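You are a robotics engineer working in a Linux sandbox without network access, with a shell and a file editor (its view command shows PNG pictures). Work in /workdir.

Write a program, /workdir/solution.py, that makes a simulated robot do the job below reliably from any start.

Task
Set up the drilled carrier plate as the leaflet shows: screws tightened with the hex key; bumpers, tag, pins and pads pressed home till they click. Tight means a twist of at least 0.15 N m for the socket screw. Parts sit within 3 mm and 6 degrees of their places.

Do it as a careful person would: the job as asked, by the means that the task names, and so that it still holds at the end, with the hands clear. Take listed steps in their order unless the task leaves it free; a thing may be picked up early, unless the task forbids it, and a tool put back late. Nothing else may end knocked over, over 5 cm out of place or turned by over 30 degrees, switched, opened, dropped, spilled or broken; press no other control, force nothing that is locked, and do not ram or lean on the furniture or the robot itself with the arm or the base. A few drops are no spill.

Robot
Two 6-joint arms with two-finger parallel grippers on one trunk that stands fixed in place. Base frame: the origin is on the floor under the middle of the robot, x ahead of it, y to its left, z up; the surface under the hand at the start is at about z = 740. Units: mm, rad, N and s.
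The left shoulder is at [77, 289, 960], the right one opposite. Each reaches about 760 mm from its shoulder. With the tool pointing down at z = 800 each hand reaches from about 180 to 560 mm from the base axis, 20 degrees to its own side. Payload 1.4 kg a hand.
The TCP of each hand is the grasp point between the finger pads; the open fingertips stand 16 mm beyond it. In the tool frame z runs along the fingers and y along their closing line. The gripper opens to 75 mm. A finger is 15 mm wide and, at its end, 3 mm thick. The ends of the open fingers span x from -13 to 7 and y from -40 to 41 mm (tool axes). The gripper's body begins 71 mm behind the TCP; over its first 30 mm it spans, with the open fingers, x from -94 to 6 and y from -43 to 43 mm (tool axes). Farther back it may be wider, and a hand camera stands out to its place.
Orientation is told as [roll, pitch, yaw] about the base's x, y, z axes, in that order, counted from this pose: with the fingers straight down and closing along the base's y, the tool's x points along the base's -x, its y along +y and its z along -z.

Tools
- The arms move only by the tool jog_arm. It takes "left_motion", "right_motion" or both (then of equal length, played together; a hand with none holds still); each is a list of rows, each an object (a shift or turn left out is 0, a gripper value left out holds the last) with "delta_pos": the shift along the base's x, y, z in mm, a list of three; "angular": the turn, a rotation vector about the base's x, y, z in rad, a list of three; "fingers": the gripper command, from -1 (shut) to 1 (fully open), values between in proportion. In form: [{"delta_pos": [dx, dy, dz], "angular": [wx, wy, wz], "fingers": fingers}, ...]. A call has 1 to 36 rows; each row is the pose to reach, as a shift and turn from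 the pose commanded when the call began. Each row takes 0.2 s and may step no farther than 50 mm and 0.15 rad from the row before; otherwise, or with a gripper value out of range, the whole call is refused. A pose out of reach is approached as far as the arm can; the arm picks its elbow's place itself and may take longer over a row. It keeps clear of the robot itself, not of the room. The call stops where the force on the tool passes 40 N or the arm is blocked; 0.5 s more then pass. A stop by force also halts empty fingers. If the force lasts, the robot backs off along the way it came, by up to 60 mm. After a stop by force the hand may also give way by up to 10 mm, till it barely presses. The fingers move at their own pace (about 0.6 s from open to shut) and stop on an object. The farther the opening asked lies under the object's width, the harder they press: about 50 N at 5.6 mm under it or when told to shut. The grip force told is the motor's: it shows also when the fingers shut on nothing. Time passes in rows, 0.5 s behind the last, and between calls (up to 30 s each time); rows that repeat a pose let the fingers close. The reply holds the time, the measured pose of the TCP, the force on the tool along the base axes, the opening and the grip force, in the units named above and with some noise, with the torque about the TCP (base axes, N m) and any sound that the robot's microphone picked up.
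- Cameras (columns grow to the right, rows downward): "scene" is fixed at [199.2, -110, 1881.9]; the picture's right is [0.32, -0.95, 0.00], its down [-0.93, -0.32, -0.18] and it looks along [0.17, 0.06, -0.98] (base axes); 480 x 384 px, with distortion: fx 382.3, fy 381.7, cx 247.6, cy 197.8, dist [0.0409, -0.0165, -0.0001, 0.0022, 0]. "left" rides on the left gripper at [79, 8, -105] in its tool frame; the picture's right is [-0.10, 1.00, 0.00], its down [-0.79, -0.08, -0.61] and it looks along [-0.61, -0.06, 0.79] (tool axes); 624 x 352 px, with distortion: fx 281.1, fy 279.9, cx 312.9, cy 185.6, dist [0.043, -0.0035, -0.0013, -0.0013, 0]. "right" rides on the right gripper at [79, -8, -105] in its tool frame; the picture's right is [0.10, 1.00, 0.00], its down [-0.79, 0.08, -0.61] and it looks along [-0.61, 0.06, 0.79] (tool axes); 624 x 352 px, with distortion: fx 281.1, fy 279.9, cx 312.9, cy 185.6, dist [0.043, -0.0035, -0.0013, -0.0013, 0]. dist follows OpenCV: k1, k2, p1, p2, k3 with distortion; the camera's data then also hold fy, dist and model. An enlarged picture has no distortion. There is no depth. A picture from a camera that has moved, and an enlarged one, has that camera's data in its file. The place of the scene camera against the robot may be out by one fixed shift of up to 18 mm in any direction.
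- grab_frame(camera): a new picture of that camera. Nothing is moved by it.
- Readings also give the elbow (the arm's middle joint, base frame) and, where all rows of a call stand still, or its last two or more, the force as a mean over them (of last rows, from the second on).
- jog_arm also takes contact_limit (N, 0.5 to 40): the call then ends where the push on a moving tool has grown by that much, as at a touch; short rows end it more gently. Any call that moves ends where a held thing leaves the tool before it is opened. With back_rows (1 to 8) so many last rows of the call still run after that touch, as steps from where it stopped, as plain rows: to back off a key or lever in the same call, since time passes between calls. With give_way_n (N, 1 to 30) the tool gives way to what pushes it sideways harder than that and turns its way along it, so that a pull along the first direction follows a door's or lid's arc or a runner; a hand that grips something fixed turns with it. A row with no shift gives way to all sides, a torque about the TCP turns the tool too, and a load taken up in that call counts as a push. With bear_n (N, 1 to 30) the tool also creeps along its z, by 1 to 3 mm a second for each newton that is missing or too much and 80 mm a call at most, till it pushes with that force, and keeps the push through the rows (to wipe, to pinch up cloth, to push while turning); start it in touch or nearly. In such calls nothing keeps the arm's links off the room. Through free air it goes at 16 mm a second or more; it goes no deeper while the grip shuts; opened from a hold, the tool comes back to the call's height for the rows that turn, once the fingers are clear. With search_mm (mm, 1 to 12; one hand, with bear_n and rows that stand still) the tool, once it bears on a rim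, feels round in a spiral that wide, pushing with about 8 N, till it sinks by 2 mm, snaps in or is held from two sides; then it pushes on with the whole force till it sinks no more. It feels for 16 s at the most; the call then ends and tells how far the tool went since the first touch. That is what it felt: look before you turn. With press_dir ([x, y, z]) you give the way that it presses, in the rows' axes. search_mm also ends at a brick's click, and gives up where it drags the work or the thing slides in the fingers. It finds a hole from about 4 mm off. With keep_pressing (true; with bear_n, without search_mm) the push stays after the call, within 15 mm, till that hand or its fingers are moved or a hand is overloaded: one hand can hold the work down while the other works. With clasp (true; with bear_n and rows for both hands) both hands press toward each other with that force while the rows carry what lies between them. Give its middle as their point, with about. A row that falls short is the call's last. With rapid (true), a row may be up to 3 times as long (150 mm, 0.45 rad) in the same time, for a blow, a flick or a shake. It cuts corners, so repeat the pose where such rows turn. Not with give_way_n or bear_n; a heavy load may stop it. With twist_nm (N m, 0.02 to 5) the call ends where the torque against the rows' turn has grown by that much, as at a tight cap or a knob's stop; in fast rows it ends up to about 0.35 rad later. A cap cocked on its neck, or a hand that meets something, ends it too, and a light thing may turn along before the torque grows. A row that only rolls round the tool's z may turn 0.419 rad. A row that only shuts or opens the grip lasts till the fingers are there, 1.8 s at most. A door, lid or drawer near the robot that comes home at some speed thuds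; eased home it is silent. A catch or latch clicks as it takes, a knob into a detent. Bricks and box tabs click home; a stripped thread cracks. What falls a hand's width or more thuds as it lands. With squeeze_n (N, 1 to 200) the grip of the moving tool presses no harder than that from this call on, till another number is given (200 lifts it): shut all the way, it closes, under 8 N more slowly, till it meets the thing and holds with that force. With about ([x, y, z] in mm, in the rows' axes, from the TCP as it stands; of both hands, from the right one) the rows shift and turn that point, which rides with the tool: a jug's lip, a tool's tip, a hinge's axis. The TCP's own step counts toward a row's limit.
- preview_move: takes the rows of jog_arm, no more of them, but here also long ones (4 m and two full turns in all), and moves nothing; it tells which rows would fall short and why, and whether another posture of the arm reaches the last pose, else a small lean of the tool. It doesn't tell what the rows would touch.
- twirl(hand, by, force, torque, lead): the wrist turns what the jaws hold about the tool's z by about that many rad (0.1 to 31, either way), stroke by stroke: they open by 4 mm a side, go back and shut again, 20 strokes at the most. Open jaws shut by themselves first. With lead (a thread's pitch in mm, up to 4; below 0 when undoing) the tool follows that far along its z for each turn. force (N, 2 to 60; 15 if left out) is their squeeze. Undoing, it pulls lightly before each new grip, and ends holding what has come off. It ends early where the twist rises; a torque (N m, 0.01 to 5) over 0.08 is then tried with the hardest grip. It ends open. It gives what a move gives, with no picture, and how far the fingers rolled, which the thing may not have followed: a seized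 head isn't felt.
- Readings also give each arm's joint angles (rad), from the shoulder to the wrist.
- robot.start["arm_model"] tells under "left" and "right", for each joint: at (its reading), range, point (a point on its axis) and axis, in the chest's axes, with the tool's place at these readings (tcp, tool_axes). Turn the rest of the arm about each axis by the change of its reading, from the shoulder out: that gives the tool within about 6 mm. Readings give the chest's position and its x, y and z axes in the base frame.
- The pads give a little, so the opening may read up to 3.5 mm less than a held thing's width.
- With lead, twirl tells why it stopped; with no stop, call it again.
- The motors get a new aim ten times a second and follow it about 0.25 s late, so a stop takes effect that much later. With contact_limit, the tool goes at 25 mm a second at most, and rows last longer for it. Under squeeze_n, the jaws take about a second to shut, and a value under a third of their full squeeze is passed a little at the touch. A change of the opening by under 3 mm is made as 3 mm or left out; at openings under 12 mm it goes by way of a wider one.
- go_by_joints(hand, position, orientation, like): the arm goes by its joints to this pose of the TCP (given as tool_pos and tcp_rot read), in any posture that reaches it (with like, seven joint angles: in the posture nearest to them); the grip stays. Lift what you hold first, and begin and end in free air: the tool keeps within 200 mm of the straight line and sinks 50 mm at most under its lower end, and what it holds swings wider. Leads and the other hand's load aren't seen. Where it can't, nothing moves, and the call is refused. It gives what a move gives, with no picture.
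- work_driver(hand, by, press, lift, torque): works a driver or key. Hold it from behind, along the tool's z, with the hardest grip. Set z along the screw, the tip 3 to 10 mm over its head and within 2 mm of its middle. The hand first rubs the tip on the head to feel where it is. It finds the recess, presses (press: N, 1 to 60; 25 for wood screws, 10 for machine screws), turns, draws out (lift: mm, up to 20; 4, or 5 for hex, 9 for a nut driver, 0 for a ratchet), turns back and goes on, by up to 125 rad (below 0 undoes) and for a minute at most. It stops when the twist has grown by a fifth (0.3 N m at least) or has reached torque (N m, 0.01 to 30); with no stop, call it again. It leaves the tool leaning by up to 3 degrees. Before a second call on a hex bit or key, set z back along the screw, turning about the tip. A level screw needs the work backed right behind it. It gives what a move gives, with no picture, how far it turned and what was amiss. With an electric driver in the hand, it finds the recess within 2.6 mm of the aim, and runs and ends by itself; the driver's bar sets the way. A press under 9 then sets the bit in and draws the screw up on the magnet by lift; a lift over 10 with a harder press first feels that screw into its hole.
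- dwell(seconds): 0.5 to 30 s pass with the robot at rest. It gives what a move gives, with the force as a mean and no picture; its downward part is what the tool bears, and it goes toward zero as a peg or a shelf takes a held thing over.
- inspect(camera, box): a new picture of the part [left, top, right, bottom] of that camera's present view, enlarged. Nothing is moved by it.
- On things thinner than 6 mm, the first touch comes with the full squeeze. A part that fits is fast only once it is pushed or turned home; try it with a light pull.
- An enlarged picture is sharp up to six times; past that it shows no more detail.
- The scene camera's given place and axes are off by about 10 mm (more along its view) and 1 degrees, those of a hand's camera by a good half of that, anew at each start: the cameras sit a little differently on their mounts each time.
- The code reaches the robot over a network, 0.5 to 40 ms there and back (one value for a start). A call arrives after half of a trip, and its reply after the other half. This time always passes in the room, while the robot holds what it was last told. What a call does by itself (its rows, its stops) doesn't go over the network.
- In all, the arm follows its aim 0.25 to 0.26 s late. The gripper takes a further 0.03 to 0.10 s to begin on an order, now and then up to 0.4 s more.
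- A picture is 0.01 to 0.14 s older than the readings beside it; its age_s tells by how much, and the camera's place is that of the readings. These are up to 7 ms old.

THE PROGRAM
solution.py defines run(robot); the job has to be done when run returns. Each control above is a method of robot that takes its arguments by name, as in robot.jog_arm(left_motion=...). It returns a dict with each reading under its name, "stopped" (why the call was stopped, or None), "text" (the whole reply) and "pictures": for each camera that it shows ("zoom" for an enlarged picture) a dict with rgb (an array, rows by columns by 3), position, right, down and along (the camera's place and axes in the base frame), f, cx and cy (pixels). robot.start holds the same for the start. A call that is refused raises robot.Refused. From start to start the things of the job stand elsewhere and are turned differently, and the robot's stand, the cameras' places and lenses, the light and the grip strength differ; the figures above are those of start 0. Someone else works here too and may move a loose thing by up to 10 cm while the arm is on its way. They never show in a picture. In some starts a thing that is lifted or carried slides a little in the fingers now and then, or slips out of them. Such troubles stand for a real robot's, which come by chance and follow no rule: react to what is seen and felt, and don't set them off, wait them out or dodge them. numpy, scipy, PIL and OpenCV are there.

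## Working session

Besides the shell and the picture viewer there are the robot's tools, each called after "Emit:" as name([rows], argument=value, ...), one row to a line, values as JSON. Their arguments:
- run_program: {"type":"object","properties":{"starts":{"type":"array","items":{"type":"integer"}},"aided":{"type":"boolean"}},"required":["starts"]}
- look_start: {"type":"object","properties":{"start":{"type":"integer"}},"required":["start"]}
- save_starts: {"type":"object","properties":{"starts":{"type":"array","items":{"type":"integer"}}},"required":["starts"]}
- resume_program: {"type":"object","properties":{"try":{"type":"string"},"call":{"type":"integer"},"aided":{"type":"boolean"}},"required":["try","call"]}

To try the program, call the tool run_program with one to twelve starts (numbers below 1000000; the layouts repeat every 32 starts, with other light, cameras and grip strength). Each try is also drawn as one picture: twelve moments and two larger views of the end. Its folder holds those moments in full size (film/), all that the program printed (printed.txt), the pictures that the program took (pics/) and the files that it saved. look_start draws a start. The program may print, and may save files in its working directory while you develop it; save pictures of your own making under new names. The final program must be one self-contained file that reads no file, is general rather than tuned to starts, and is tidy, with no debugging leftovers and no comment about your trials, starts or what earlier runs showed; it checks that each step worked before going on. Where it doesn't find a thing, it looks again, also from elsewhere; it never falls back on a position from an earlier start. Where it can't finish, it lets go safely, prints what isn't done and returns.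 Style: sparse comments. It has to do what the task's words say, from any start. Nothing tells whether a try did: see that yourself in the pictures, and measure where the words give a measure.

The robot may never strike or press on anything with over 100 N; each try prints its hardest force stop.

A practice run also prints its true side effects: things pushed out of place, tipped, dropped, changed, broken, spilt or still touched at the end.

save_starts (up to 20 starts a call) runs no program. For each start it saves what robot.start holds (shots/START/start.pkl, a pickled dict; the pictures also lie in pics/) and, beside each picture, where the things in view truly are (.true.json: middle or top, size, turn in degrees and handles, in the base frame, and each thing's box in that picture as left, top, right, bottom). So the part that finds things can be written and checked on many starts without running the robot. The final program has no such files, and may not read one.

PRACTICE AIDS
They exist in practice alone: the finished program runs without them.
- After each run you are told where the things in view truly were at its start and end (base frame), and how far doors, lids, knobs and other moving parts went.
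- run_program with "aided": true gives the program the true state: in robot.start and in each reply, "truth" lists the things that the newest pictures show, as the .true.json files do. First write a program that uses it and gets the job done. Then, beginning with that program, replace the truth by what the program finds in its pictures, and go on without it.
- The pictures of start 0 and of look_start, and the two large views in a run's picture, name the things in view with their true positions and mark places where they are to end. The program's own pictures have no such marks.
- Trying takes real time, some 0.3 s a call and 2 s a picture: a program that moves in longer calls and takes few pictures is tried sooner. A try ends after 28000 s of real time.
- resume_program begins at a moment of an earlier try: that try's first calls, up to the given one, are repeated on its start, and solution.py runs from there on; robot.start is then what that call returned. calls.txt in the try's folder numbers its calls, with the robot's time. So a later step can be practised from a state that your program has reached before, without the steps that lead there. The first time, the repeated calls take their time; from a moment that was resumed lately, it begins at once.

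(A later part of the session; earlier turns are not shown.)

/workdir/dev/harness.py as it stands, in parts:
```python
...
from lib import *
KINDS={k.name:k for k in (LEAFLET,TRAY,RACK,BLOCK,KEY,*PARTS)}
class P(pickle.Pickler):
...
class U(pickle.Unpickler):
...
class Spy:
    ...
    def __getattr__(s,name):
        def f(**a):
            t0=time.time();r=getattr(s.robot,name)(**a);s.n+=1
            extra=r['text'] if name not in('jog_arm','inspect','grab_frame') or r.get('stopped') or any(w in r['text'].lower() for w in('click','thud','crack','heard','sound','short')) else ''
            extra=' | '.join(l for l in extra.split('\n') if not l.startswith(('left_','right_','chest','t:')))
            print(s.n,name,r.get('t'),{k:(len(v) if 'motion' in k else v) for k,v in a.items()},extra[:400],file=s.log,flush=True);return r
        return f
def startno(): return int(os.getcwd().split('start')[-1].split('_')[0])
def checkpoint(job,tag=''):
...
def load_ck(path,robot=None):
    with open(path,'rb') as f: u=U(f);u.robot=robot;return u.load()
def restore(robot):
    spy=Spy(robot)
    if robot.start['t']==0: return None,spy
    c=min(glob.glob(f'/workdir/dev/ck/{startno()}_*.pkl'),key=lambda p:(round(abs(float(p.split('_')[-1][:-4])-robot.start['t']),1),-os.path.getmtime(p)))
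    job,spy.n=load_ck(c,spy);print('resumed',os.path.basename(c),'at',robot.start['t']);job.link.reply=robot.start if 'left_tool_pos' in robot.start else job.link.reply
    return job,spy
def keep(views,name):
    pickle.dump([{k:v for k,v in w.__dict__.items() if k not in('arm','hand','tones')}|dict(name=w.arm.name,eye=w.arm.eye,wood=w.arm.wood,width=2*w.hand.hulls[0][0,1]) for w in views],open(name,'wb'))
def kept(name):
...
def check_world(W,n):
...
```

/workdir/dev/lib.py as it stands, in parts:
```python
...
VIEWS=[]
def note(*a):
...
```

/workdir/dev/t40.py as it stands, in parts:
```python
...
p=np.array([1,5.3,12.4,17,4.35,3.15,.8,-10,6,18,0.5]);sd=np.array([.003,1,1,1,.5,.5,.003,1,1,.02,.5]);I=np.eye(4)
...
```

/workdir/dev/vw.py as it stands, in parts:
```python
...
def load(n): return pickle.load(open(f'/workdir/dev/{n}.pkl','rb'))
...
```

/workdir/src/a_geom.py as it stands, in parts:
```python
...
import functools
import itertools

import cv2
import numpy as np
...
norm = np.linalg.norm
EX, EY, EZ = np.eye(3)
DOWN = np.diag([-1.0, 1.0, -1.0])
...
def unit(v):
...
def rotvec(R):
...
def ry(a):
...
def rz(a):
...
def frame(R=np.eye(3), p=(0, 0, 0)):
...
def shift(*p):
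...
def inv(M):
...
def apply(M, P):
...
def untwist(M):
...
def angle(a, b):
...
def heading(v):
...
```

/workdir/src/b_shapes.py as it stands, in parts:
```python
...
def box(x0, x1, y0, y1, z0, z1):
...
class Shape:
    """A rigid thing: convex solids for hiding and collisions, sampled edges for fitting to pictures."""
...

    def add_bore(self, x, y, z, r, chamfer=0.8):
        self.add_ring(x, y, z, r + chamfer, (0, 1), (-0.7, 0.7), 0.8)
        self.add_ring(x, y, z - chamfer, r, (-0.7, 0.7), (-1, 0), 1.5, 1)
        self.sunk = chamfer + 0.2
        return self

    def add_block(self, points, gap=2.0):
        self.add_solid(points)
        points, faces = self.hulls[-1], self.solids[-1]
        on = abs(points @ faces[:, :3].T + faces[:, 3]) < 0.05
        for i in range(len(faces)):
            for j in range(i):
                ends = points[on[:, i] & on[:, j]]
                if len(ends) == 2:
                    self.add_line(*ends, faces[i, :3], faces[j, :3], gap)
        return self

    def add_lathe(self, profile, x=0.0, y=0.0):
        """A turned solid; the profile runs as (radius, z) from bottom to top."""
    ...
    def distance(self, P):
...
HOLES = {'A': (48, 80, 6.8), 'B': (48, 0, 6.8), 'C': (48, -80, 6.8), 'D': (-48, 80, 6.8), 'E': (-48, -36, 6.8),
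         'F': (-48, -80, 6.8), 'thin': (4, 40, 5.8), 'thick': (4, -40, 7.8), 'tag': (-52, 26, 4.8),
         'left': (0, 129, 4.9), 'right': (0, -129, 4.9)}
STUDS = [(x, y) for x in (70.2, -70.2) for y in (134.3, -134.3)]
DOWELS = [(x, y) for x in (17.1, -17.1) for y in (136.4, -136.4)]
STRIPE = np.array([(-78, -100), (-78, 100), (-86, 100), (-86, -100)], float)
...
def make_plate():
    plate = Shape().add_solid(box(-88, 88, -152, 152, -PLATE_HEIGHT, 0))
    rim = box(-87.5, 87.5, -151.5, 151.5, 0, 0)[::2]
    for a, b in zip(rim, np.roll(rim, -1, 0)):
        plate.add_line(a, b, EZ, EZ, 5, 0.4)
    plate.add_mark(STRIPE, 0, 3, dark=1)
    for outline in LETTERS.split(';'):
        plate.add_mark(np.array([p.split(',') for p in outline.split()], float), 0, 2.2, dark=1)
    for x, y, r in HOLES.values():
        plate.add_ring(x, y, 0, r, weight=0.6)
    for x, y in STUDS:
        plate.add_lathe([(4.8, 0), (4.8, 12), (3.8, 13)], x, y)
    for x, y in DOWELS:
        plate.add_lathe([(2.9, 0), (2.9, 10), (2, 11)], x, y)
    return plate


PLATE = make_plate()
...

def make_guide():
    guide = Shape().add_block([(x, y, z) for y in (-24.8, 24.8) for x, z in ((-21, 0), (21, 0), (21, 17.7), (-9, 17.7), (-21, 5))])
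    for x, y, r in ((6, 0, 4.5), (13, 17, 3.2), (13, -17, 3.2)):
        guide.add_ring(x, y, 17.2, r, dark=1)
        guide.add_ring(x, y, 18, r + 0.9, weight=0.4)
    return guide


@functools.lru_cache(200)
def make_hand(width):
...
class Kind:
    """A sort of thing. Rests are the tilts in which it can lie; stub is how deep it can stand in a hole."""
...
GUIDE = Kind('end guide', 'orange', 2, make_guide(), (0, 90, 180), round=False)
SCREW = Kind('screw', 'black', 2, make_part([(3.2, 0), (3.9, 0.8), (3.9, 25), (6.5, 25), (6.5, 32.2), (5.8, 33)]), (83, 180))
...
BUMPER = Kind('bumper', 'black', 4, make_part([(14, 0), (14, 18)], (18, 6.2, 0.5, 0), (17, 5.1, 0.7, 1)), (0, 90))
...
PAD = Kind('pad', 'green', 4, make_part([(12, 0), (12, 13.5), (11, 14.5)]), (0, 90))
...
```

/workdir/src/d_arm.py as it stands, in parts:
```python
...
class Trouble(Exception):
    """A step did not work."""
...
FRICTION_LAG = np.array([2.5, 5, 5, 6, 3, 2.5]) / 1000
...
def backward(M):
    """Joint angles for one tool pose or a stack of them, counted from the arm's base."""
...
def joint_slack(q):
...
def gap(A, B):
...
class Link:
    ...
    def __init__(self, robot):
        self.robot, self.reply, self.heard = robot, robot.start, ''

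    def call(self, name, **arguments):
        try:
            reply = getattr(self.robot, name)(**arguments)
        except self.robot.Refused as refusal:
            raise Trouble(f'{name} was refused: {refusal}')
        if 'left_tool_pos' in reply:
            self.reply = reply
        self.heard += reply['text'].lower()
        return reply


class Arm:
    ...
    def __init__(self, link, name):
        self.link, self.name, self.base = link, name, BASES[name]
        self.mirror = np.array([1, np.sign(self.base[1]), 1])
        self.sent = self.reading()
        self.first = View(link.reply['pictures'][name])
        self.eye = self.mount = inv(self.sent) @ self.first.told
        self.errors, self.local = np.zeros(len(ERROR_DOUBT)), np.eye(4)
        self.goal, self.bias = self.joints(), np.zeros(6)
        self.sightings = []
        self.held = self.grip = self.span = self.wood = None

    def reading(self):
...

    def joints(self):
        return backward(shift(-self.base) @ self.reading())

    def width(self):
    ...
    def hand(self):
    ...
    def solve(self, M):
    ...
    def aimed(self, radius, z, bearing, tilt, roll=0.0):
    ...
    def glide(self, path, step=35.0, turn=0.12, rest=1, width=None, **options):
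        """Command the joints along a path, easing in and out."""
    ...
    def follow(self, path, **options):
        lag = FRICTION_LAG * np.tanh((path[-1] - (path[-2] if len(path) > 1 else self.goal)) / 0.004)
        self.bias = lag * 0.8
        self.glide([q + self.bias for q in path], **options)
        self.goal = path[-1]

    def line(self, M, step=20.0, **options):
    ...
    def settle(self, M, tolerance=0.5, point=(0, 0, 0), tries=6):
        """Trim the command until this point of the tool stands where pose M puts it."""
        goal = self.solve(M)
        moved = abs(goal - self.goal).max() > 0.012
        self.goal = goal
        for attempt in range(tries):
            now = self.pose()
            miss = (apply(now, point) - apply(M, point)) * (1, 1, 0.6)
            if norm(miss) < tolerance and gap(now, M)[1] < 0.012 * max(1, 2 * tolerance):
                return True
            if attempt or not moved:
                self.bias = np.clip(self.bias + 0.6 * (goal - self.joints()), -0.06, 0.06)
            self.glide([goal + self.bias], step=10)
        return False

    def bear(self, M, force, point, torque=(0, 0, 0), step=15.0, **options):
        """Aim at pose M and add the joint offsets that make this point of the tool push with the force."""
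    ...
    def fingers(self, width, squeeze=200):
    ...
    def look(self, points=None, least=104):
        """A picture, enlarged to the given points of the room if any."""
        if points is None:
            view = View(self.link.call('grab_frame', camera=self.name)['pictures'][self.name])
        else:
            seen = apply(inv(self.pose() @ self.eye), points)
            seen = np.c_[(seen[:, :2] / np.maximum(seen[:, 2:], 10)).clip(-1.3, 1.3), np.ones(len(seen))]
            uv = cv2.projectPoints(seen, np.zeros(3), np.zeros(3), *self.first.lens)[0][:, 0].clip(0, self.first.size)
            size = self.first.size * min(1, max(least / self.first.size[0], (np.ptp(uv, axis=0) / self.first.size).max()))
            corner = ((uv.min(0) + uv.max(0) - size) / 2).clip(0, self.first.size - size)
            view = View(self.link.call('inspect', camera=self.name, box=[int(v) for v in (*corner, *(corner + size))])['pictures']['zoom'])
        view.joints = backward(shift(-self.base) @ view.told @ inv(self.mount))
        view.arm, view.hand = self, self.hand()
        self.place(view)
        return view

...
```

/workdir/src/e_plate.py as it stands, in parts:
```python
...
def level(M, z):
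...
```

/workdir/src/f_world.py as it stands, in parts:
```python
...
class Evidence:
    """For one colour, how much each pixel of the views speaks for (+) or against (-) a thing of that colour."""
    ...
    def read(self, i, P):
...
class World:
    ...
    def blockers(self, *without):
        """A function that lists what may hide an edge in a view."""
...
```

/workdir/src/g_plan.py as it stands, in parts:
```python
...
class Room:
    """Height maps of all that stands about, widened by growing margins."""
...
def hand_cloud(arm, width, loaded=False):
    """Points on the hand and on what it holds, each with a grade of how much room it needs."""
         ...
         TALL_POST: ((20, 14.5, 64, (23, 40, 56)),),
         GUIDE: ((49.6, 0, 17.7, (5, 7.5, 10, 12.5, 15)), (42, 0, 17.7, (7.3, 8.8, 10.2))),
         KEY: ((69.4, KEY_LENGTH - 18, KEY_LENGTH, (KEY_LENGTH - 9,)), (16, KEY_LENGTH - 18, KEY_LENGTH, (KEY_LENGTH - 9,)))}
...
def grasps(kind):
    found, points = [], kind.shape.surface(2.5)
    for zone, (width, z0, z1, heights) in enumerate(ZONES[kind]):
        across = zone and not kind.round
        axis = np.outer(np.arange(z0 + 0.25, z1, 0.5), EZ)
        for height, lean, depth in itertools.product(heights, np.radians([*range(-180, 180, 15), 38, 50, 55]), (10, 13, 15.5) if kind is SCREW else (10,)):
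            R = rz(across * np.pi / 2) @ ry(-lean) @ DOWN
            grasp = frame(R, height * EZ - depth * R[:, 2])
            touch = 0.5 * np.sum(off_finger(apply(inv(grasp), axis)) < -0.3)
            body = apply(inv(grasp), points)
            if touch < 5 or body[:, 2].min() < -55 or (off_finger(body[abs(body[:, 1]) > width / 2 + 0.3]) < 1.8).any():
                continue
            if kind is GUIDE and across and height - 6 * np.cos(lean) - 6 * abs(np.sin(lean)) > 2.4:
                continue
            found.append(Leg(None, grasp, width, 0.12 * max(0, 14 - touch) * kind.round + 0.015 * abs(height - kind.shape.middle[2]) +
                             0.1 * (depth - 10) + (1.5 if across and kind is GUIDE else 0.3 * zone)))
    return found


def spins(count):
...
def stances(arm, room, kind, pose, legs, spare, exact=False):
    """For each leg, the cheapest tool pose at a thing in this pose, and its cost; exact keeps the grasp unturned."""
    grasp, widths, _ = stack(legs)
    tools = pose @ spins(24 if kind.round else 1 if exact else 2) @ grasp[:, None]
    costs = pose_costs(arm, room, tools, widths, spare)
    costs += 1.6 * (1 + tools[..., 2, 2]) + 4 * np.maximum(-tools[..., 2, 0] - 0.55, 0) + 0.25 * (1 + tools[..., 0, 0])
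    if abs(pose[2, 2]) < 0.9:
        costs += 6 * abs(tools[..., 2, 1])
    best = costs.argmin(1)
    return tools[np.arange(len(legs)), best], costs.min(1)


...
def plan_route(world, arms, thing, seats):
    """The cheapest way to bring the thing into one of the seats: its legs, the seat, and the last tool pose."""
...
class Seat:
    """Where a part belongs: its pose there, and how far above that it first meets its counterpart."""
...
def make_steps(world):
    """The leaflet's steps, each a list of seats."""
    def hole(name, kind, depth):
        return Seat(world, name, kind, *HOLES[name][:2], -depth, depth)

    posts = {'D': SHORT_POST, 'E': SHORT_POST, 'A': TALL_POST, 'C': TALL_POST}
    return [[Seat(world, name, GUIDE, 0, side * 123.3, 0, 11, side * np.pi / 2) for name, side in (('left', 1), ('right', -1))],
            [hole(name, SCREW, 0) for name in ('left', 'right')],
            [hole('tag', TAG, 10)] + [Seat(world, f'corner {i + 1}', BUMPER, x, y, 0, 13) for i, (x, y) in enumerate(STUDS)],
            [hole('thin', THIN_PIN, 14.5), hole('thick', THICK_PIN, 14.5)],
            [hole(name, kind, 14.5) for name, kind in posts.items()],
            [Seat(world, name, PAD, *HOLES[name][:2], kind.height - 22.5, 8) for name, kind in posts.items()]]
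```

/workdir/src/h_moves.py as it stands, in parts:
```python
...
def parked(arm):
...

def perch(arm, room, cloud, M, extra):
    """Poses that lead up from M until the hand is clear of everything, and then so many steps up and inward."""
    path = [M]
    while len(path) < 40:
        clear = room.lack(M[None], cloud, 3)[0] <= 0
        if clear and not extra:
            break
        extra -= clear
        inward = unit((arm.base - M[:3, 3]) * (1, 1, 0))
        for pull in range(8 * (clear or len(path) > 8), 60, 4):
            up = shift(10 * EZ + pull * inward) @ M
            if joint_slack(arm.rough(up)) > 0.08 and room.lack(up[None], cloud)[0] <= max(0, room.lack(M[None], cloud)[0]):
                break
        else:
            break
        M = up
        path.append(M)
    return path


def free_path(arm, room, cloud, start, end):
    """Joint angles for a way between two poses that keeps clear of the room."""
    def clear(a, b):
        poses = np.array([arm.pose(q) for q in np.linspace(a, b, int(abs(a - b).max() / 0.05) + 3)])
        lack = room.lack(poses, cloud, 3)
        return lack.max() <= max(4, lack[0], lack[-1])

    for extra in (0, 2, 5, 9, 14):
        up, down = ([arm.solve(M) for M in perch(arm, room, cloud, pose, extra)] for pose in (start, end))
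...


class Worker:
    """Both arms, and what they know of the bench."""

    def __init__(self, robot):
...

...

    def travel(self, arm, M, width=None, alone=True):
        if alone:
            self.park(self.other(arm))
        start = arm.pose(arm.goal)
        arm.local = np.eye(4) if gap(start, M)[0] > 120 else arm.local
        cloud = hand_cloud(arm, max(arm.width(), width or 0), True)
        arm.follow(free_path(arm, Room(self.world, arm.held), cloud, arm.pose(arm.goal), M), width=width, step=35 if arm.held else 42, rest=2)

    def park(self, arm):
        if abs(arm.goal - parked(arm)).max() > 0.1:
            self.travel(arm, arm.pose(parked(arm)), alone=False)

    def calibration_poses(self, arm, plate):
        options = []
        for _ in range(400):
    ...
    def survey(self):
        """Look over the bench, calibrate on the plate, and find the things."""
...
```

View /workdir/v/a.png

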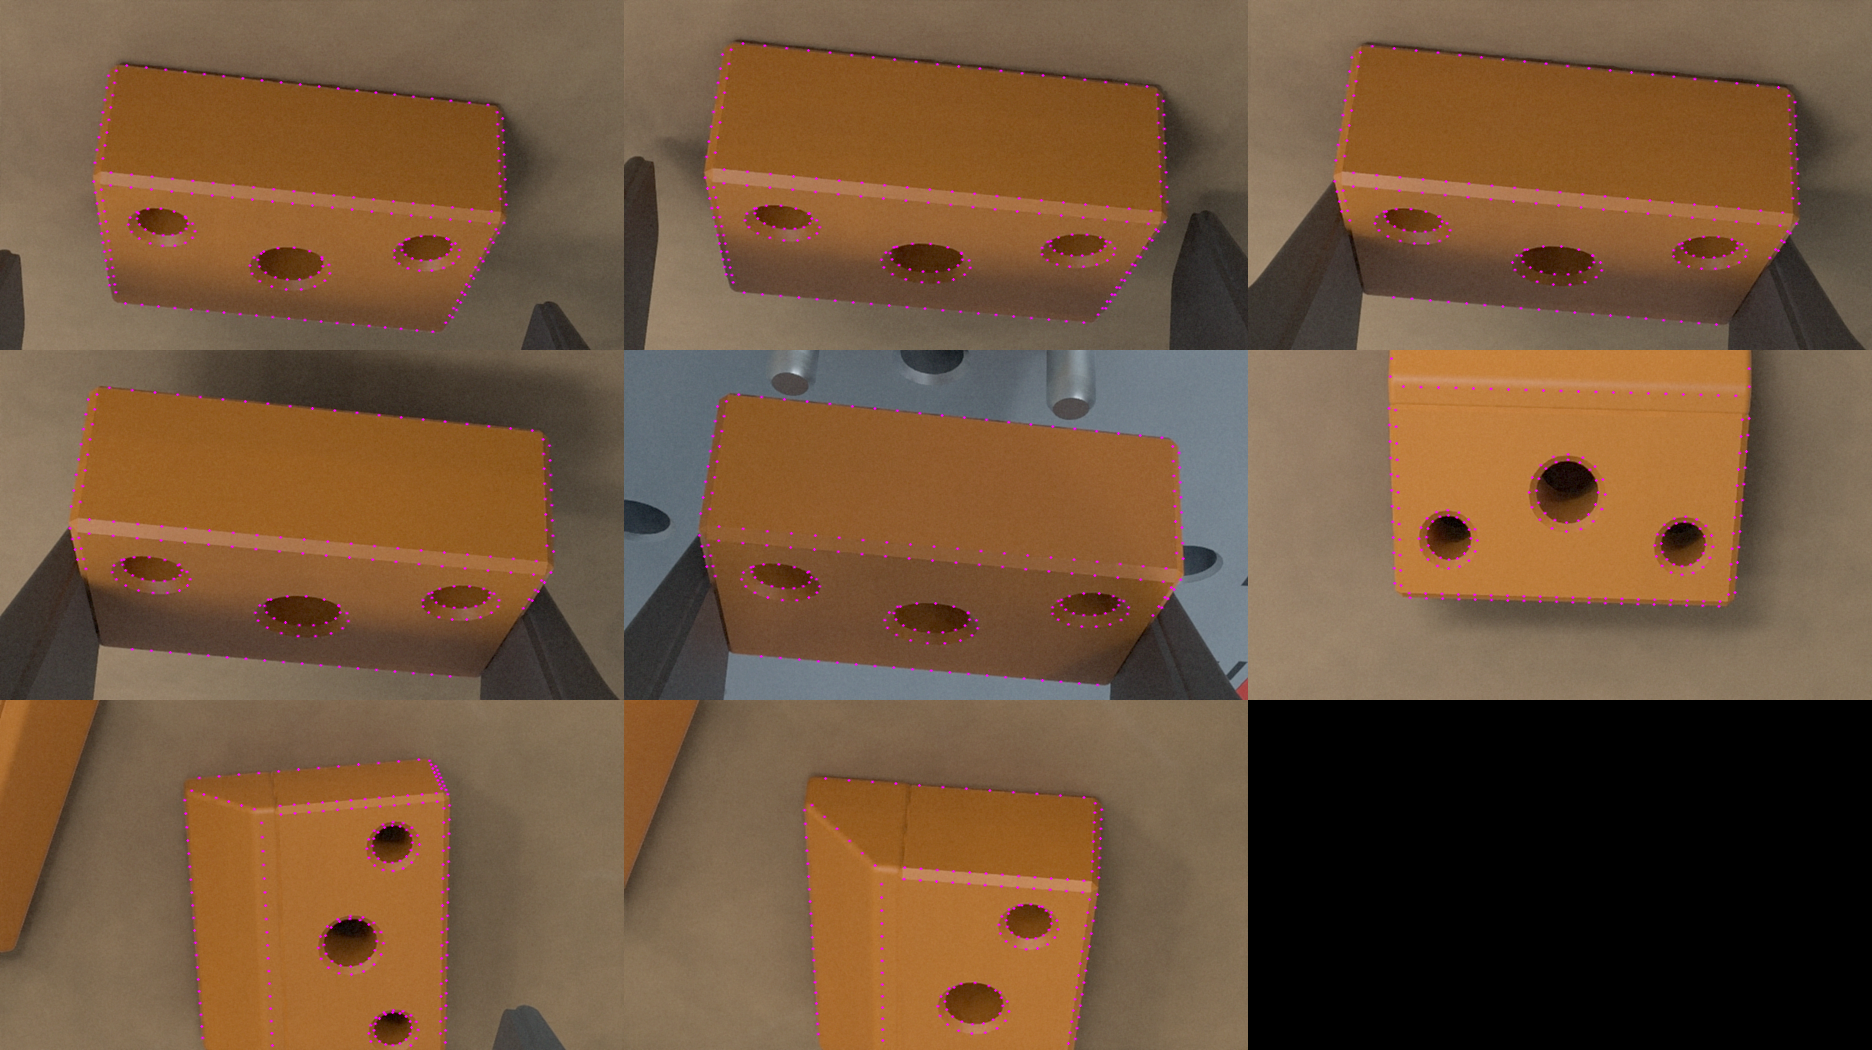

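```bash
cd /workdir
python3 - <<'EOF'
s=open('src/b_shapes.py').read()
a=s.index("def make_guide():");b=s.index("@functools.lru_cache(200)")
s=s[:a]+'''def make_guide():
    corners = [(x, side * y, z) for side in (1, -1) for x, y, z in
               ((-21, 25, 1), (-20, 24, 0), (-21, 25, 5), (-9, 24, 18), (-9 - 12 / 13, 25, 17), (20, 24, 18), (20, 25, 17),
                (21, 24, 17), (21, 24, 1), (20, 25, 1), (20, 24, 0))]
    return Shape().add_block(corners).add_bore(5, 0, 18, 4.4).add_bore(12, 17, 18, 3.2).add_bore(12, -17, 18, 3.2)


'''+s[b:]
s=s.replace("chamfer=0.8):","chamfer=1.0):")
s=s.replace("                if len(ends) == 2:","                if len(ends) == 2 and norm(ends[0] - ends[1]) > 3:")
s=s.replace("STUDS = [(x, y) for x in (70.2, -70.2) for y in (134.3, -134.3)]","STUDS = [(x, y) for x in (70, -70) for y in (134, -134)]")
s=s.replace("DOWELS = [(x, y) for x in (17.1, -17.1) for y in (136.4, -136.4)]","DOWELS = [(x, y) for x in (17, -17) for y in (136, -136)]")
s=s.replace("plate.add_lathe([(2.9, 0), (2.9, 10), (2, 11)], x, y)","plate.add_lathe([(3, 0), (3, 10), (2.1, 11)], x, y)")
open('src/b_shapes.py','w').write(s)

s=open('src/g_plan.py').read()
s=s.replace("side * 123.3","side * 124")
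s=s.replace("GUIDE: ((49.6, 0, 17.7, (5, 7.5, 10, 12.5, 15)), (42, 0, 17.7, (7.3, 8.8, 10.2))),","GUIDE: ((50, 0, 18, (5, 7.5, 10, 12.5, 15)), (42, 0, 18, (7.3, 8.8, 10.2))),")
s=s.replace("""        axis = np.outer(np.arange(z0 + 0.25, z1, 0.5), EZ)
""","""        ahead = 8 * EX * (kind is GUIDE and not across)
        axis = np.outer(np.arange(z0 + 0.25, z1, 0.5), EZ) + ahead
""")
s=s.replace("""            R = rz(across * np.pi / 2) @ ry(-lean) @ DOWN
            grasp = frame(R, height * EZ - depth * R[:, 2])
""","""            R = rz(across * np.pi / 2) @ ry(-lean) @ DOWN
            grasp = frame(R, height * EZ + ahead - depth * R[:, 2])
""")
s=s.replace("""    tools = pose @ spins(24 if kind.round else 1 if exact else 2) @ grasp[:, None]
""","""    tools = pose @ spins(24) @ grasp[:, None] if kind.round else pose @ grasp[:, None]
    if not kind.round and not exact:
        turned = np.diag([-1, -1, 1, 1]) @ grasp
        turned[:, 0, 3] += 16 * (kind is GUIDE) * (widths == 50)
        tools = np.concatenate([tools, pose @ turned[:, None]], 1)
""")
s=s.replace("""    return [[Seat(world, name, GUIDE""","""    return [[Seat(world, name, GUIDE""")
s=s.replace("[hole(name, SCREW, 0) for name in ('left', 'right')],","[Seat(world, name, SCREW, *HOLES[name][:2], 0, 18) for name in ('left', 'right')],")
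open('src/g_plan.py','w').write(s)

s=open('src/h_moves.py').read()
a=s.index("def free_path(");b=s.index("class Worker:")
s=s[:a]+'''def hand_distance(tools, cloud, other):
    """How near the cloud comes, in any of these tool poses, to the other hand and what it holds."""
    P = np.vstack([apply(inv(other.pose()) @ M, cloud[0][::3]) for M in tools])
    least = other.hand().distance(P * other.mirror).min()
    return min(least, other.held.shape.distance(apply(inv(other.grip), P)).min()) if other.held else least


def free_path(arm, room, cloud, start, end, other=None):
    """Joint angles for a way between two poses that keeps clear of the room, and of the other hand if given."""
    def clear(a, b):
        poses = np.array([arm.pose(q) for q in np.linspace(a, b, int(abs(a - b).max() / 0.05) + 3)])
        lack = room.lack(poses, cloud, 3)
        return lack.max() <= max(4, lack[0], lack[-1]) and (not other or hand_distance(poses, cloud, other) >= apart)

    apart = other and min(25, 0.7 * hand_distance([start, end], cloud, other))
    for extra in (0, 2, 5, 9, 14)[:1 if other else 5]:
        up, down = ([arm.solve(M) for M in perch(arm, room, cloud, pose, extra)] for pose in (start, end))
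        middle = arm.solve(arm.aimed(300, 1000, (up[-1][0] + down[-1][0]) / 2, 0.1, (up[-1][5] + down[-1][5]) / -2))
        if clear(up[-1], down[-1]):
            return up[1:] + down[::-1]
        if extra > 2 and clear(up[-1], middle) and clear(middle, down[-1]):
            return up[1:] + [middle] + down[::-1]
    rng = np.random.default_rng(0)
    for spread in np.linspace(0.1, 0.6, 80):
        middle = np.where(rng.random(6) < 0.5, up[-1], down[-1]) + spread * rng.standard_normal(6) * (0.6, 0.5, 0.5, 1, 1, 1)
        if joint_slack(middle) > 0.1 and clear(up[-1], middle) and clear(middle, down[-1]):
            return up[1:] + [middle] + down[::-1]
    raise Trouble('there is no free way for the arm')


'''+s[b:]
a=s.index("    def travel(");b=s.index("    def calibration_poses")
s=s[:a]+'''    def travel(self, arm, M, width=None, alone=True):
        other = self.other(arm)
        if alone:
            self.park(other)
        arm.local = np.eye(4) if gap(arm.pose(arm.goal), M)[0] > 120 else arm.local
        cloud = hand_cloud(arm, max(arm.width(), width or 0), True)
        path = free_path(arm, Room(self.world, arm.held, other.held), cloud, arm.pose(arm.goal), M, None if is_parked(other) else other)
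        arm.follow(path, width=width, step=35 if arm.held else 42, rest=2)

    def park(self, arm):
        if not is_parked(arm):
            self.travel(arm, arm.pose(parked(arm)), alone=False)

'''+s[b:]
s=s.replace('''def perch(arm''','''def is_parked(arm):
    return abs(arm.goal - parked(arm)).max() < 0.1


def perch(arm''')
open('src/h_moves.py','w').write(s)

s=open('src/d_arm.py').read()
s=s.replace("""        self.heard += reply['text'].lower()
""","""        self.heard += ' '.join(re.findall('heard:.*', reply['text'].lower()))
""")
s=s.replace("""            if attempt or not moved:
                self.bias = np.clip(self.bias + 0.6 * (goal - self.joints()), -0.06, 0.06)
            self.glide([goal + self.bias], step=10)
""","""            if attempt or not moved:
                self.bias = np.clip(self.bias + 0.7 * (goal - self.joints()), -0.06, 0.06)
            self.glide([goal + self.bias], step=10)
""")
s=s.replace("""        lag = FRICTION_LAG * np.tanh((path[-1] - (path[-2] if len(path) > 1 else self.goal)) / 0.004)
        self.bias = lag * 0.8
""","""        motion = path[-1] - (path[-2] if len(path) > 1 else self.goal)
        self.bias = 0.8 * FRICTION_LAG * np.tanh(motion / 0.004) + self.bias * np.exp(-abs(path[-1] - self.goal) / 0.004)
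""")
open('src/d_arm.py','w').write(s)
s=open('src/a_geom.py').read()
s=s.replace("import itertools\n","import itertools\nimport re\n")
open('src/a_geom.py','w').write(s)
EOF
cat > src/i_hands.py <<'EOF'


# ---------------------------------------------------------------- picking up, passing on and setting down

SQUEEZE = {BUMPER: 25, PAD: 25}


class Gone(Trouble):
    """A thing is not where it was thought to be."""


def around(thing, pose, margin):
    corners = apply(pose, thing.kind.corners)
    return np.vstack([corners + margin * e for e in (EX, -EX, EY, -EY)])


def colour_fill(world, view, kind, pose):
    """From -1 to 1: how much of the thing's outline shows its colour."""
    middles, normals = kind.painted.skin
    facing = np.maximum(normals @ unit(apply(inv(pose), view.pose[:3, 3]) - kind.shape.middle), 0)
    votes = Evidence(world, [view], kind.colour, []).read(0, apply(pose, middles))
    return facing @ votes / (facing @ (votes != 0) + 0.1 * facing.sum())


class Handler(Worker):
    def opening(self, arm, room, tool, width):
        """The widest useful opening for which there is room."""
        for spare in (20, 14):
            if room.lack(tool[None], hand_cloud(arm, min(75, width + spare)), 1)[0] <= 0:
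                return min(75, width + spare)
        return min(75, width + 9)

    def examine(self, arm, thing, doubt):
        """Measure a resting thing from close by; the arm's own height error is learnt with it."""
        view, old = arm.look(around(thing, thing.pose, 6 + 2 * doubt)), thing.middle()
        turn = 1e-3 if thing.kind.round and abs(thing.pose[2, 2]) > 0.999 else 0.03 * doubt
        found = fit(thing.shape, thing.pose, [(view, view.pose)], [doubt, doubt, 0.5 * doubt, 0.006, 0.006, turn], shift(old),
                    self.world.blockers(thing), colour=thing.kind.colour)
        fill, middle = colour_fill(self.world, view, thing.kind, found.pose), apply(found.pose, thing.shape.middle)
        note('view', view, 'examine', thing.kind.name, found.pose)
        note('examine', thing.kind.name, found.score, fill, found.count, middle - old)
        if found.score < 0.3 or fill < -0.1:
            raise Gone(f'the {thing.kind.name} is not where it was')
        thing.pose = frame(rz(rotvec(found.pose @ inv(thing.pose))[2]), (*middle[:2], old[2])) @ shift(-old) @ thing.pose
        arm.local = shift(0, 0, old[2] - middle[2]) @ arm.local

    def grip(self, arm, thing, leg, opening):
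        """Shut the fingers on the thing."""
        tool = arm.pose()
        arm.fingers(0, SQUEEZE.get(thing.kind, 200))
        note('closed', arm.width(), leg.width, self.link.reply[arm.name + '_finger_force'], untwist(inv(tool) @ arm.pose()) * (1, 1, 1, 57, 57, 57))
        if not leg.width - (7 if thing.kind in SQUEEZE else 4) < arm.width() < leg.width + 2.5:
            arm.fingers(opening)
            return False
        arm.held, arm.grip, arm.span = thing, inv(tool) @ thing.pose, leg.width
        return True

    def let_go(self, arm, spare=8):
        arm.fingers(min(75, arm.span + spare))
        arm.held = None

    def pick(self, thing, leg):
        arm, grasp = leg.arm, inv(thing.pose) @ leg.take
        opening = self.opening(arm, Room(self.world, thing), leg.take, leg.width)
        way = perch(arm, Room(self.world), hand_cloud(arm, opening), leg.take, 0)
        above = shift(way[min(2, len(way) - 1)][:3, 3] - leg.take[:3, 3])
        self.travel(arm, way[-1], opening)
        self.examine(arm, thing, 3.0)
        arm.line(above @ thing.pose @ grasp, step=12)
        self.examine(arm, thing, 1.2)
        arm.line(thing.pose @ grasp, step=10)
        arm.settle(thing.pose @ grasp, 0.8, (0, 0, 10), 4)
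        note('miss', untwist(inv(thing.pose @ grasp) @ arm.pose()) * (1, 1, 1, 57, 57, 57))
        gripped = self.grip(arm, thing, leg, opening)
        arm.line(above @ thing.pose @ grasp, step=10)
        if not gripped:
            raise Gone(f'the fingers missed the {thing.kind.name}')
        self.check_grip(arm)

    def fit_held(self, arm, view, doubt, others=()):
        """Measure how the thing sits in the fingers."""
        thing = arm.held
        for wider in (1, 3):
            found = fit(thing.shape, view.tool @ arm.grip, [(view, view.pose)], wider * doubt * np.array([1, 0.4, 1, 0.008, 0.04, 0.008]),
                        view.tool @ shift(0, 0, 8), lambda view: [(view.hand, view.tool, 0.8), *others], colour=thing.kind.colour)
            note('held', thing.kind.name, found.score, found.count, untwist(shift(0, 0, -8) @ inv(view.tool) @ found.pose @ inv(arm.grip) @ shift(0, 0, 8)) * (1, 1, 1, 57, 57, 57))
            if found.score > 0.42 - 0.04 * wider:
                arm.grip = inv(view.tool) @ found.pose
                note('view', view, 'held', thing.kind.name, found.pose)
                return True
        note('view', view, 'not held', thing.kind.name, found.pose)
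        return False

    def check_grip(self, arm):
        if arm.width() < arm.span - 8:
            raise Trouble(f'the {arm.held.kind.name} slipped out')
        return self.fit_held(arm, arm.look(around(arm.held, arm.pose() @ arm.grip, 8)), 1.5)

    def hand_over(self, thing, leg):
        giver, taker, opening = leg.before.arm, leg.arm, leg.width + 12
        self.travel(giver, leg.leave)
        self.check_grip(giver)
        thing.pose = giver.pose() @ giver.grip
        spin = inv(thing.pose) @ leg.take @ inv(leg.grasp)
        grasp = frame(rz(np.arctan2(spin[1, 0] - spin[0, 1], spin[0, 0] + spin[1, 1]) * thing.kind.round)) @ leg.grasp
        self.travel(taker, thing.pose @ grasp @ shift(0, 0, -45), opening, alone=False)
        for doubt, back in ((3.0, 18), (1.2, 0)):
            thing.pose = giver.pose() @ giver.grip
            view = taker.look(around(thing, thing.pose, 6 + 2 * doubt))
            found = fit(thing.shape, thing.pose, [(view, view.pose)], [doubt] * 3 + [0.01 * doubt] * 3, shift(thing.middle()),
                        lambda view: [(view.hand, view.tool, 1), (giver.hand(), giver.pose(), 1.5)], colour=thing.kind.colour)
            note('view', view, 'offered', thing.kind.name, found.pose)
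            note('offered', found.score, found.count, apply(found.pose, thing.shape.middle) - thing.middle(), 'apart', hand_distance([taker.pose()], hand_cloud(taker, opening), giver))
            if found.score > 0.3:
                taker.local = thing.pose @ inv(found.pose) @ taker.local
            taker.line(thing.pose @ grasp @ shift(0, 0, -back), step=10)
        thing.pose = giver.pose() @ giver.grip
        taker.settle(thing.pose @ grasp, 0.8, (0, 0, 10), 4)
        note('miss', untwist(inv(thing.pose @ grasp) @ taker.pose()) * (1, 1, 1, 57, 57, 57))
        note('view', taker.look(), 'meeting', thing.kind.name, thing.pose)
        gripped = self.grip(taker, thing, leg, opening)
        if gripped:
            self.let_go(giver, 10)
        free = giver if gripped else taker
        free.line(free.pose(free.goal) @ shift(0, 0, -45), step=12)
        self.park(free)
        if not gripped:
            raise Trouble(f'the other hand missed the {thing.kind.name}')
        self.check_grip(taker)

    def aim(self, arm, pose, tool, rise=0.0):
        """The tool pose, turned like the given one, that holds the part so far above the pose."""
        if arm.held.kind.round:
            spin = inv(pose) @ tool @ arm.grip
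            pose = pose @ frame(rz(np.arctan2(spin[1, 0] - spin[0, 1], spin[0, 0] + spin[1, 1])))
        return shift(0, 0, rise) @ pose @ inv(arm.grip)

    def rise(self, arm, height=22):
        start = arm.pose(arm.goal)
        arm.line(perch(arm, Room(self.world, arm.held), hand_cloud(arm, arm.width(), True), start, 3)[:1 + round(height / 10)][-1], step=10)

    def set_down(self, arm, pose, tool):
        thing = arm.held
        self.travel(arm, self.aim(arm, pose, tool, 20))
        self.check_grip(arm)
        arm.line(self.aim(arm, pose, tool, -5), step=5)
        thing.pose = level(arm.pose() @ arm.grip, pose[2, 3])
        self.let_go(arm)
        self.rise(arm)
EOF
cat > src/j_fit.py <<'EOF'


# ---------------------------------------------------------------- fitting the parts

class Fitter(Handler):
    def sight(self, arm, seat, doubt):
        """Measure the held part, and the plate around its seat, from where the hand is."""
        thing, world, spot = arm.held, self.world, apply(seat.pose, (0, 0, seat.entry))
        wide = arm.look()
        close = arm.look(np.vstack([around(thing, arm.pose() @ arm.grip, 6), spot + box(-16, 16, -16, 16, 0, 0)]))
        note('view', wide, 'wide', 'plate', world.plate)
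        others = world.blockers(thing)
        self.fit_held(arm, close, 0.5 * doubt, others(close)[1:])
        found = fit(PLATE, world.plate, [(view, view.pose) for view in (wide, close)], [doubt] * 3 + [0.004 * doubt] * 3, shift(spot),
                    lambda view: [b for b in others(view) if b[0] is not PLATE] + [(thing.shape, view.tool @ arm.grip, 0.8)])
        note('plate', found.score, found.count, untwist(shift(-spot) @ found.pose @ inv(world.plate) @ shift(spot)) * (1, 1, 1, 57, 57, 57))
        if found.score > 0.35:
            arm.local = world.plate @ inv(found.pose) @ arm.local
        return found.score > 0.35

    def offset(self, arm, seat):
        return apply(inv(seat.pose) @ arm.pose(), arm.grip[:3, 3])

    def push(self, arm, seat, tool, force):
        """Press the held part down with this force; returns its height over the seat."""
        height = self.offset(arm, seat)[2] + 0.15 * arm.load
        arm.bear(self.aim(arm, seat.pose, tool, max(height, 0)), -force * EZ, arm.grip[:3, 3], rest=2)
        arm.load = force
        note('push', force, self.offset(arm, seat), np.degrees((inv(seat.pose) @ arm.pose() @ arm.grip)[:2, 2]), 'F', np.array(self.link.reply[arm.name + '_wrist_force']), arm.width())
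        return self.offset(arm, seat)[2] + 0.15 * force

    def enter(self, arm, seat, tool):
        """Bring the held part over its seat and get it started there."""
        self.travel(arm, self.aim(arm, seat.pose, tool, seat.entry + 14))
        self.sight(arm, seat, 2.0)
        for dx, dy in ((0, 0), (0, 0), (1.4, 0), (-1.4, 0), (0, 1.4), (0, -1.4)):
            arm.line(self.aim(arm, seat.pose, tool, seat.entry + 3), step=8)
            self.sight(arm, seat, 1.0)
            hover = shift(rz(heading(tool[:3, 0])) @ (dx, dy, 0)) @ self.aim(arm, seat.pose, tool, seat.entry + 2)
            arm.settle(hover, 0.6, arm.grip[:3, 3], 4)
            note('hover', self.offset(arm, seat))
            arm.line(shift(0, 0, -5) @ hover, step=3)
            note('touch', self.offset(arm, seat))
            arm.load = 0
            if any(self.push(arm, seat, tool, force) < seat.entry - 2.5 for force in (2, 4, 7)):
                return
            self.sight(arm, seat, 1.0)
            x, y, z = self.offset(arm, seat)
            note('seen', x, y, z)
            if z < seat.entry - 1.5 or z < seat.entry - 0.4 and np.hypot(x, y) < 0.8:
                return
            self.push(arm, seat, tool, 0)
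            arm.line(self.aim(arm, seat.pose, tool, seat.entry + 6), step=8)
            self.sight(arm, seat, 1.5)
        raise Trouble(f'the {seat.kind.name} does not go in at {seat.name}')
EOF
cat > dev/drive.py <<'EOF'
def carry(job,seat,only=9):
    W=job.world
    plans=[(p,t) for t in W.all(seat.kind) if not t.home for p in [plan_route(W,job.arms,t,[seat])] if p and len(p[1])<=only]
    if not plans: raise Trouble('no plan')
    (cost,legs,_,tool),thing=min(plans,key=lambda p:p[0][0])
    note('=====',seat.name,seat.kind.name,[(l.arm.name,l.aloft,l.width,round(np.degrees(angle(l.take[:3,2],-EZ)))) for l in legs if l.take is not None],'lean',np.degrees(angle(tool[:3,2],-EZ)),cost,'t',job.link.reply['t'])
    for leg in legs:
        if leg.aloft: job.hand_over(thing,leg)
        elif leg.take is not None:
            if leg.before: job.set_down(leg.before.arm,leg.leave@inv(leg.before.grasp),leg.leave)
            job.pick(thing,leg)
    return legs[-1].arm,thing,tool
def run(robot):
    job,spy=restore(robot)
    if job is None:
        job=Handler(spy);job.survey();print(check_world(job.world,startno()),[(x.kind.name,round(x.fill,2)) for x in job.world.things if x.fill<.55]);checkpoint(job,'survey')
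    job.__class__=Fitter
    W=job.world;steps=make_steps(W)
    for seat in [steps[0][1],steps[0][0],steps[2][4],steps[3][0],steps[3][1],steps[4][0],steps[4][2],steps[5][0]]:
      try:
        arm,thing,tool=carry(job,seat)
        job.enter(arm,seat,tool)
        job.link.heard=''
        for F in (5,8,12,16,20,25,30):
            z=job.push(arm,seat,tool,F)
            if job.link.heard or (seat.kind is GUIDE and z<1): break
        job.push(arm,seat,tool,2);job.sight(arm,seat,1.);note('seated',job.offset(arm,seat));job.push(arm,seat,tool,0)
        job.let_go(arm);thing.pose,thing.home=seat.pose,True
        job.rise(arm)
        note('view',arm.look(around(thing,thing.pose,14)),'after',thing.kind.name,thing.pose)
        checkpoint(job,seat.name+' '+seat.kind.name)
      except Trouble as e:
        print('trouble',seat.name,seat.kind.name,e);break
      finally: keep(VIEWS,f'/workdir/dev/ins{startno()}b.pkl')
EOF
sed -i 's/        self.held = self.grip = self.span = self.wood = None/        self.held = self.grip = self.span = self.wood = None\n        self.load = 0.0/' src/d_arm.py
cd dev; export OMP_NUM_THREADS=1 OPENBLAS_NUM_THREADS=1; python3 - <<'EOF'
from harness import *
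job,_=load_ck('ck/0_197.3.pkl');W=job.world;steps=make_steps(W)
for seat in [steps[0][1],steps[0][0],steps[1][0],steps[3][1]]:
  for t in W.all(seat.kind):
    t0=time.time();p=plan_route(W,job.arms,t,[seat])
    print(seat.name,seat.kind.name,p and (round(p[0],1),[(l.arm.name,l.aloft,l.width,round(np.degrees(angle(l.take[:3,2],-EZ))),l.grasp[:3,3]+10*l.grasp[:3,2]) for l in p[1]],round(np.degrees(angle(p[3][:3,2],-EZ)))),round(time.time()-t0,1))
for v in kept('ins0.pkl')[:12]:
    if v.info[1]=='end guide':
        f=fit(GUIDE.shape,v.info[2],[(v,v.pose)],[2,2,2,.02,.04,.02],colour='orange',blockers=own_hand);print(v.info[0],round(f.score,2),f.count,untwist(inv(v.tool)@f.pose)*(1,1,1,57,57,57))
EOF
```

```text
right end guide (np.float64(0.9), [('right', False, 50, 30, array([ 8., -0., 10.]))], 30) 0.3
right end guide (np.float64(1.7), [('right', False, 42, 0, array([0. , 0. , 7.3]))], 0) 0.1
left end guide (np.float64(2.9), [('right', False, 50, 30, array([ 8., -0., 10.])), ('left', False, 50, 0, array([ 8.,  0., 10.]))], 0) 0.4
left end guide (np.float64(2.5), [('right', False, 50, 45, array([ 8., -0., 10.]))], 45) 0.1
left screw (np.float64(3.5), [('left', False, 13, 38, array([ 2.12,  0.  , 32.62]))], 45) 0.2
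left screw (np.float64(3.8), [('left', False, 13, 23, array([-2.6,  0. , 32. ]))], 60) 0.2
thick thick pin (np.float64(2.7), [('left', False, 24, 29, array([ 0.,  0., 46.]))], 60) 0.2
examine 0.7 263 [  19.75   -0.7    36.22 -172.21    1.     46.95]
examine 0.72 286 [  11.86    0.75   33.67 -172.84   -0.36   45.97]
open 0.67 285 [   7.67   -0.02   20.25 -172.33   -0.83   46.81]
shut 0.7 242 [   7.68   -0.32   19.63 -172.14   -0.89   46.78]
lifted 0.71 241 [   7.27   -0.05   20.02 -172.77    0.2    46.64]
close 0.66 241 [   7.39   -0.08   19.94 -172.65    0.07   46.82]
close 0.67 241 [   7.3    -0.05   20.04 -172.75    0.24   46.82]
press 0.66 241 [   7.34   -0.08   19.97 -172.64    0.08   46.8 ]
wide seated 0.64 241 [   7.46   -0.13   19.74 -172.41   -0.35   46.91]
seated 0.66 241 [   7.34   -0.08   19.97 -172.62    0.06   46.81]
```

```bash
cd /workdir; python3 - <<'EOF'
s=open('src/d_arm.py').read()
s=s.replace("""    def joints(self):
        return backward(shift(-self.base) @ self.reading())
""","""    def joints(self):
        return self.link.seen[self.name] if self.name in self.link.seen else backward(shift(-self.base) @ self.reading())
""")
s=s.replace("""        self.robot, self.reply, self.heard = robot, robot.start, ''
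""","""        self.robot, self.reply, self.heard, self.seen = robot, robot.start, '', {}
""")
s=s.replace("""            self.reply = reply
""","""            self.reply, self.seen = reply, {}
""")
s=s.replace("""        view.joints = backward(shift(-self.base) @ view.told @ inv(self.mount))
""","""        view.joints = self.link.seen[self.name] = backward(shift(-self.base) @ view.told @ inv(self.mount))
""")
open('src/d_arm.py','w').write(s)
s=open('dev/harness.py').read()
s=s.replace("    return job,spy\ndef keep","    job.link.seen={}\n    return job,spy\ndef keep")
s=s.replace("KINDS={k.name:k for k in (LEAFLET,TRAY,RACK,BLOCK,KEY,*PARTS)}","KINDS={k.name:k for k in (LEAFLET,TRAY,RACK,BLOCK,KEY,*PARTS,Kind('plate','steel',1,PLATE))}")
s=s.replace("with open(path,'rb') as f: u=U(f);u.robot=robot;return u.load()","with open(path,'rb') as f: u=U(f);u.robot=robot;o=u.load()\n    o[0].link.seen={};return o")
s=s.replace("            extra=' | '.join(l for l in extra.split('\\n') if not l.startswith(('left_','right_','chest','t:')))","            extra=' | '.join(l for l in extra.split('\\n') if not l.startswith(('left_','right_','chest','t:')) and 'joints allow a turn' not in l)")
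open('dev/harness.py','w').write(s)
EOF
cat > dev/log.sh <<'EOF'
#!/bin/bash
# usage: log.sh RUNDIR-number [grep -v pattern]
grep -v "jog_arm.*} $\| inspect \|grab_frame" /workdir/runs/$1*/log.txt | sed 's/np.float64//g; s/  */ /g' | cut -c1-${2:-170}
EOF
chmod +x dev/log.sh
```

```text
(no output)
```

Emit:
resume_program(try="runs/014_start0", call=91)

```text
start 0: the program ran to its end; ended at 281 s after 74 calls; force stops 0; side effects: setup guide0 is still touched; picture: runs/016_start0/film.png
truly, at the start (base frame, mm): tall rest post middle [414.0, 237.0, 776.0], turned -124.0 degrees; tall rest post middle [291.0, 165.0, 776.0], turned 169.0 degrees; short rest post middle [289.0, 355.0, 766.0], turned 116.0 degrees; short rest post middle [275.0, 302.0, 766.0], turned -35.0 degrees; end guide middle [464.0, -449.0, 749.0], turned -19.0 degrees; end guide middle [655.0, -388.0, 749.0], turned 153.0 degrees; rest pad middle [597.0, -49.0, 747.0], turned 4.0 degrees; rest pad middle [496.0, -141.0, 747.0], turned 92.0 degrees; rest pad middle [340.0, -182.0, 755.0], turned 68.0 degrees; rest pad middle [280.0, -227.0, 747.0], turned -113.0 degrees; thin locating pin middle [407.0, 338.0, 792.0], turned -89.0 degrees; thick locating pin middle [350.0, 500.0, 752.0], turned 113.0 degrees; round data tag middle [442.0, 457.0, 751.0], turned 156.0 degrees; corner bumper middle [413.0, -359.0, 757.0], turned 11.0 degrees; corner bumper middle [498.0, -195.0, 749.0], turned 140.0 degrees; corner bumper middle [572.0, -209.0, 749.0], turned -111.0 degrees
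truly, at the end (base frame, mm): tall rest post middle [414.0, 237.0, 776.0], turned -124.0 degrees; tall rest post middle [291.0, 165.0, 776.0], turned 169.0 degrees; short rest post middle [289.0, 355.0, 766.0], turned 116.0 degrees; short rest post middle [275.0, 302.0, 766.0], turned -35.0 degrees; end guide middle [449.0, 180.0, 791.0], turned 91.0 degrees; end guide middle [450.0, -74.0, 777.0], turned -90.0 degrees; rest pad middle [597.0, -49.0, 747.0], turned 4.0 degrees; rest pad middle [496.0, -141.0, 747.0], turned 92.0 degrees; rest pad middle [340.0, -182.0, 755.0], turned 68.0 degrees; rest pad middle [280.0, -227.0, 747.0], turned -113.0 degrees; thin locating pin middle [407.0, 338.0, 792.0], turned -89.0 degrees; thick locating pin middle [350.0, 500.0, 752.0], turned 113.0 degrees; round data tag middle [442.0, 457.0, 751.0], turned 156.0 degrees; corner bumper middle [413.0, -359.0, 757.0], turned 11.0 degrees; corner bumper middle [498.0, -195.0, 749.0], turned 140.0 degrees; corner bumper middle [572.0, -209.0, 749.0], turned -111.0 degrees
resumed 0_197.3.pkl at 197.3
CK right end guide call 137 t 242.8 cpu 4
trouble left end guide stopped in row 6 (right hand): the arm was blocked; the commanded pose is now the measured one
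```

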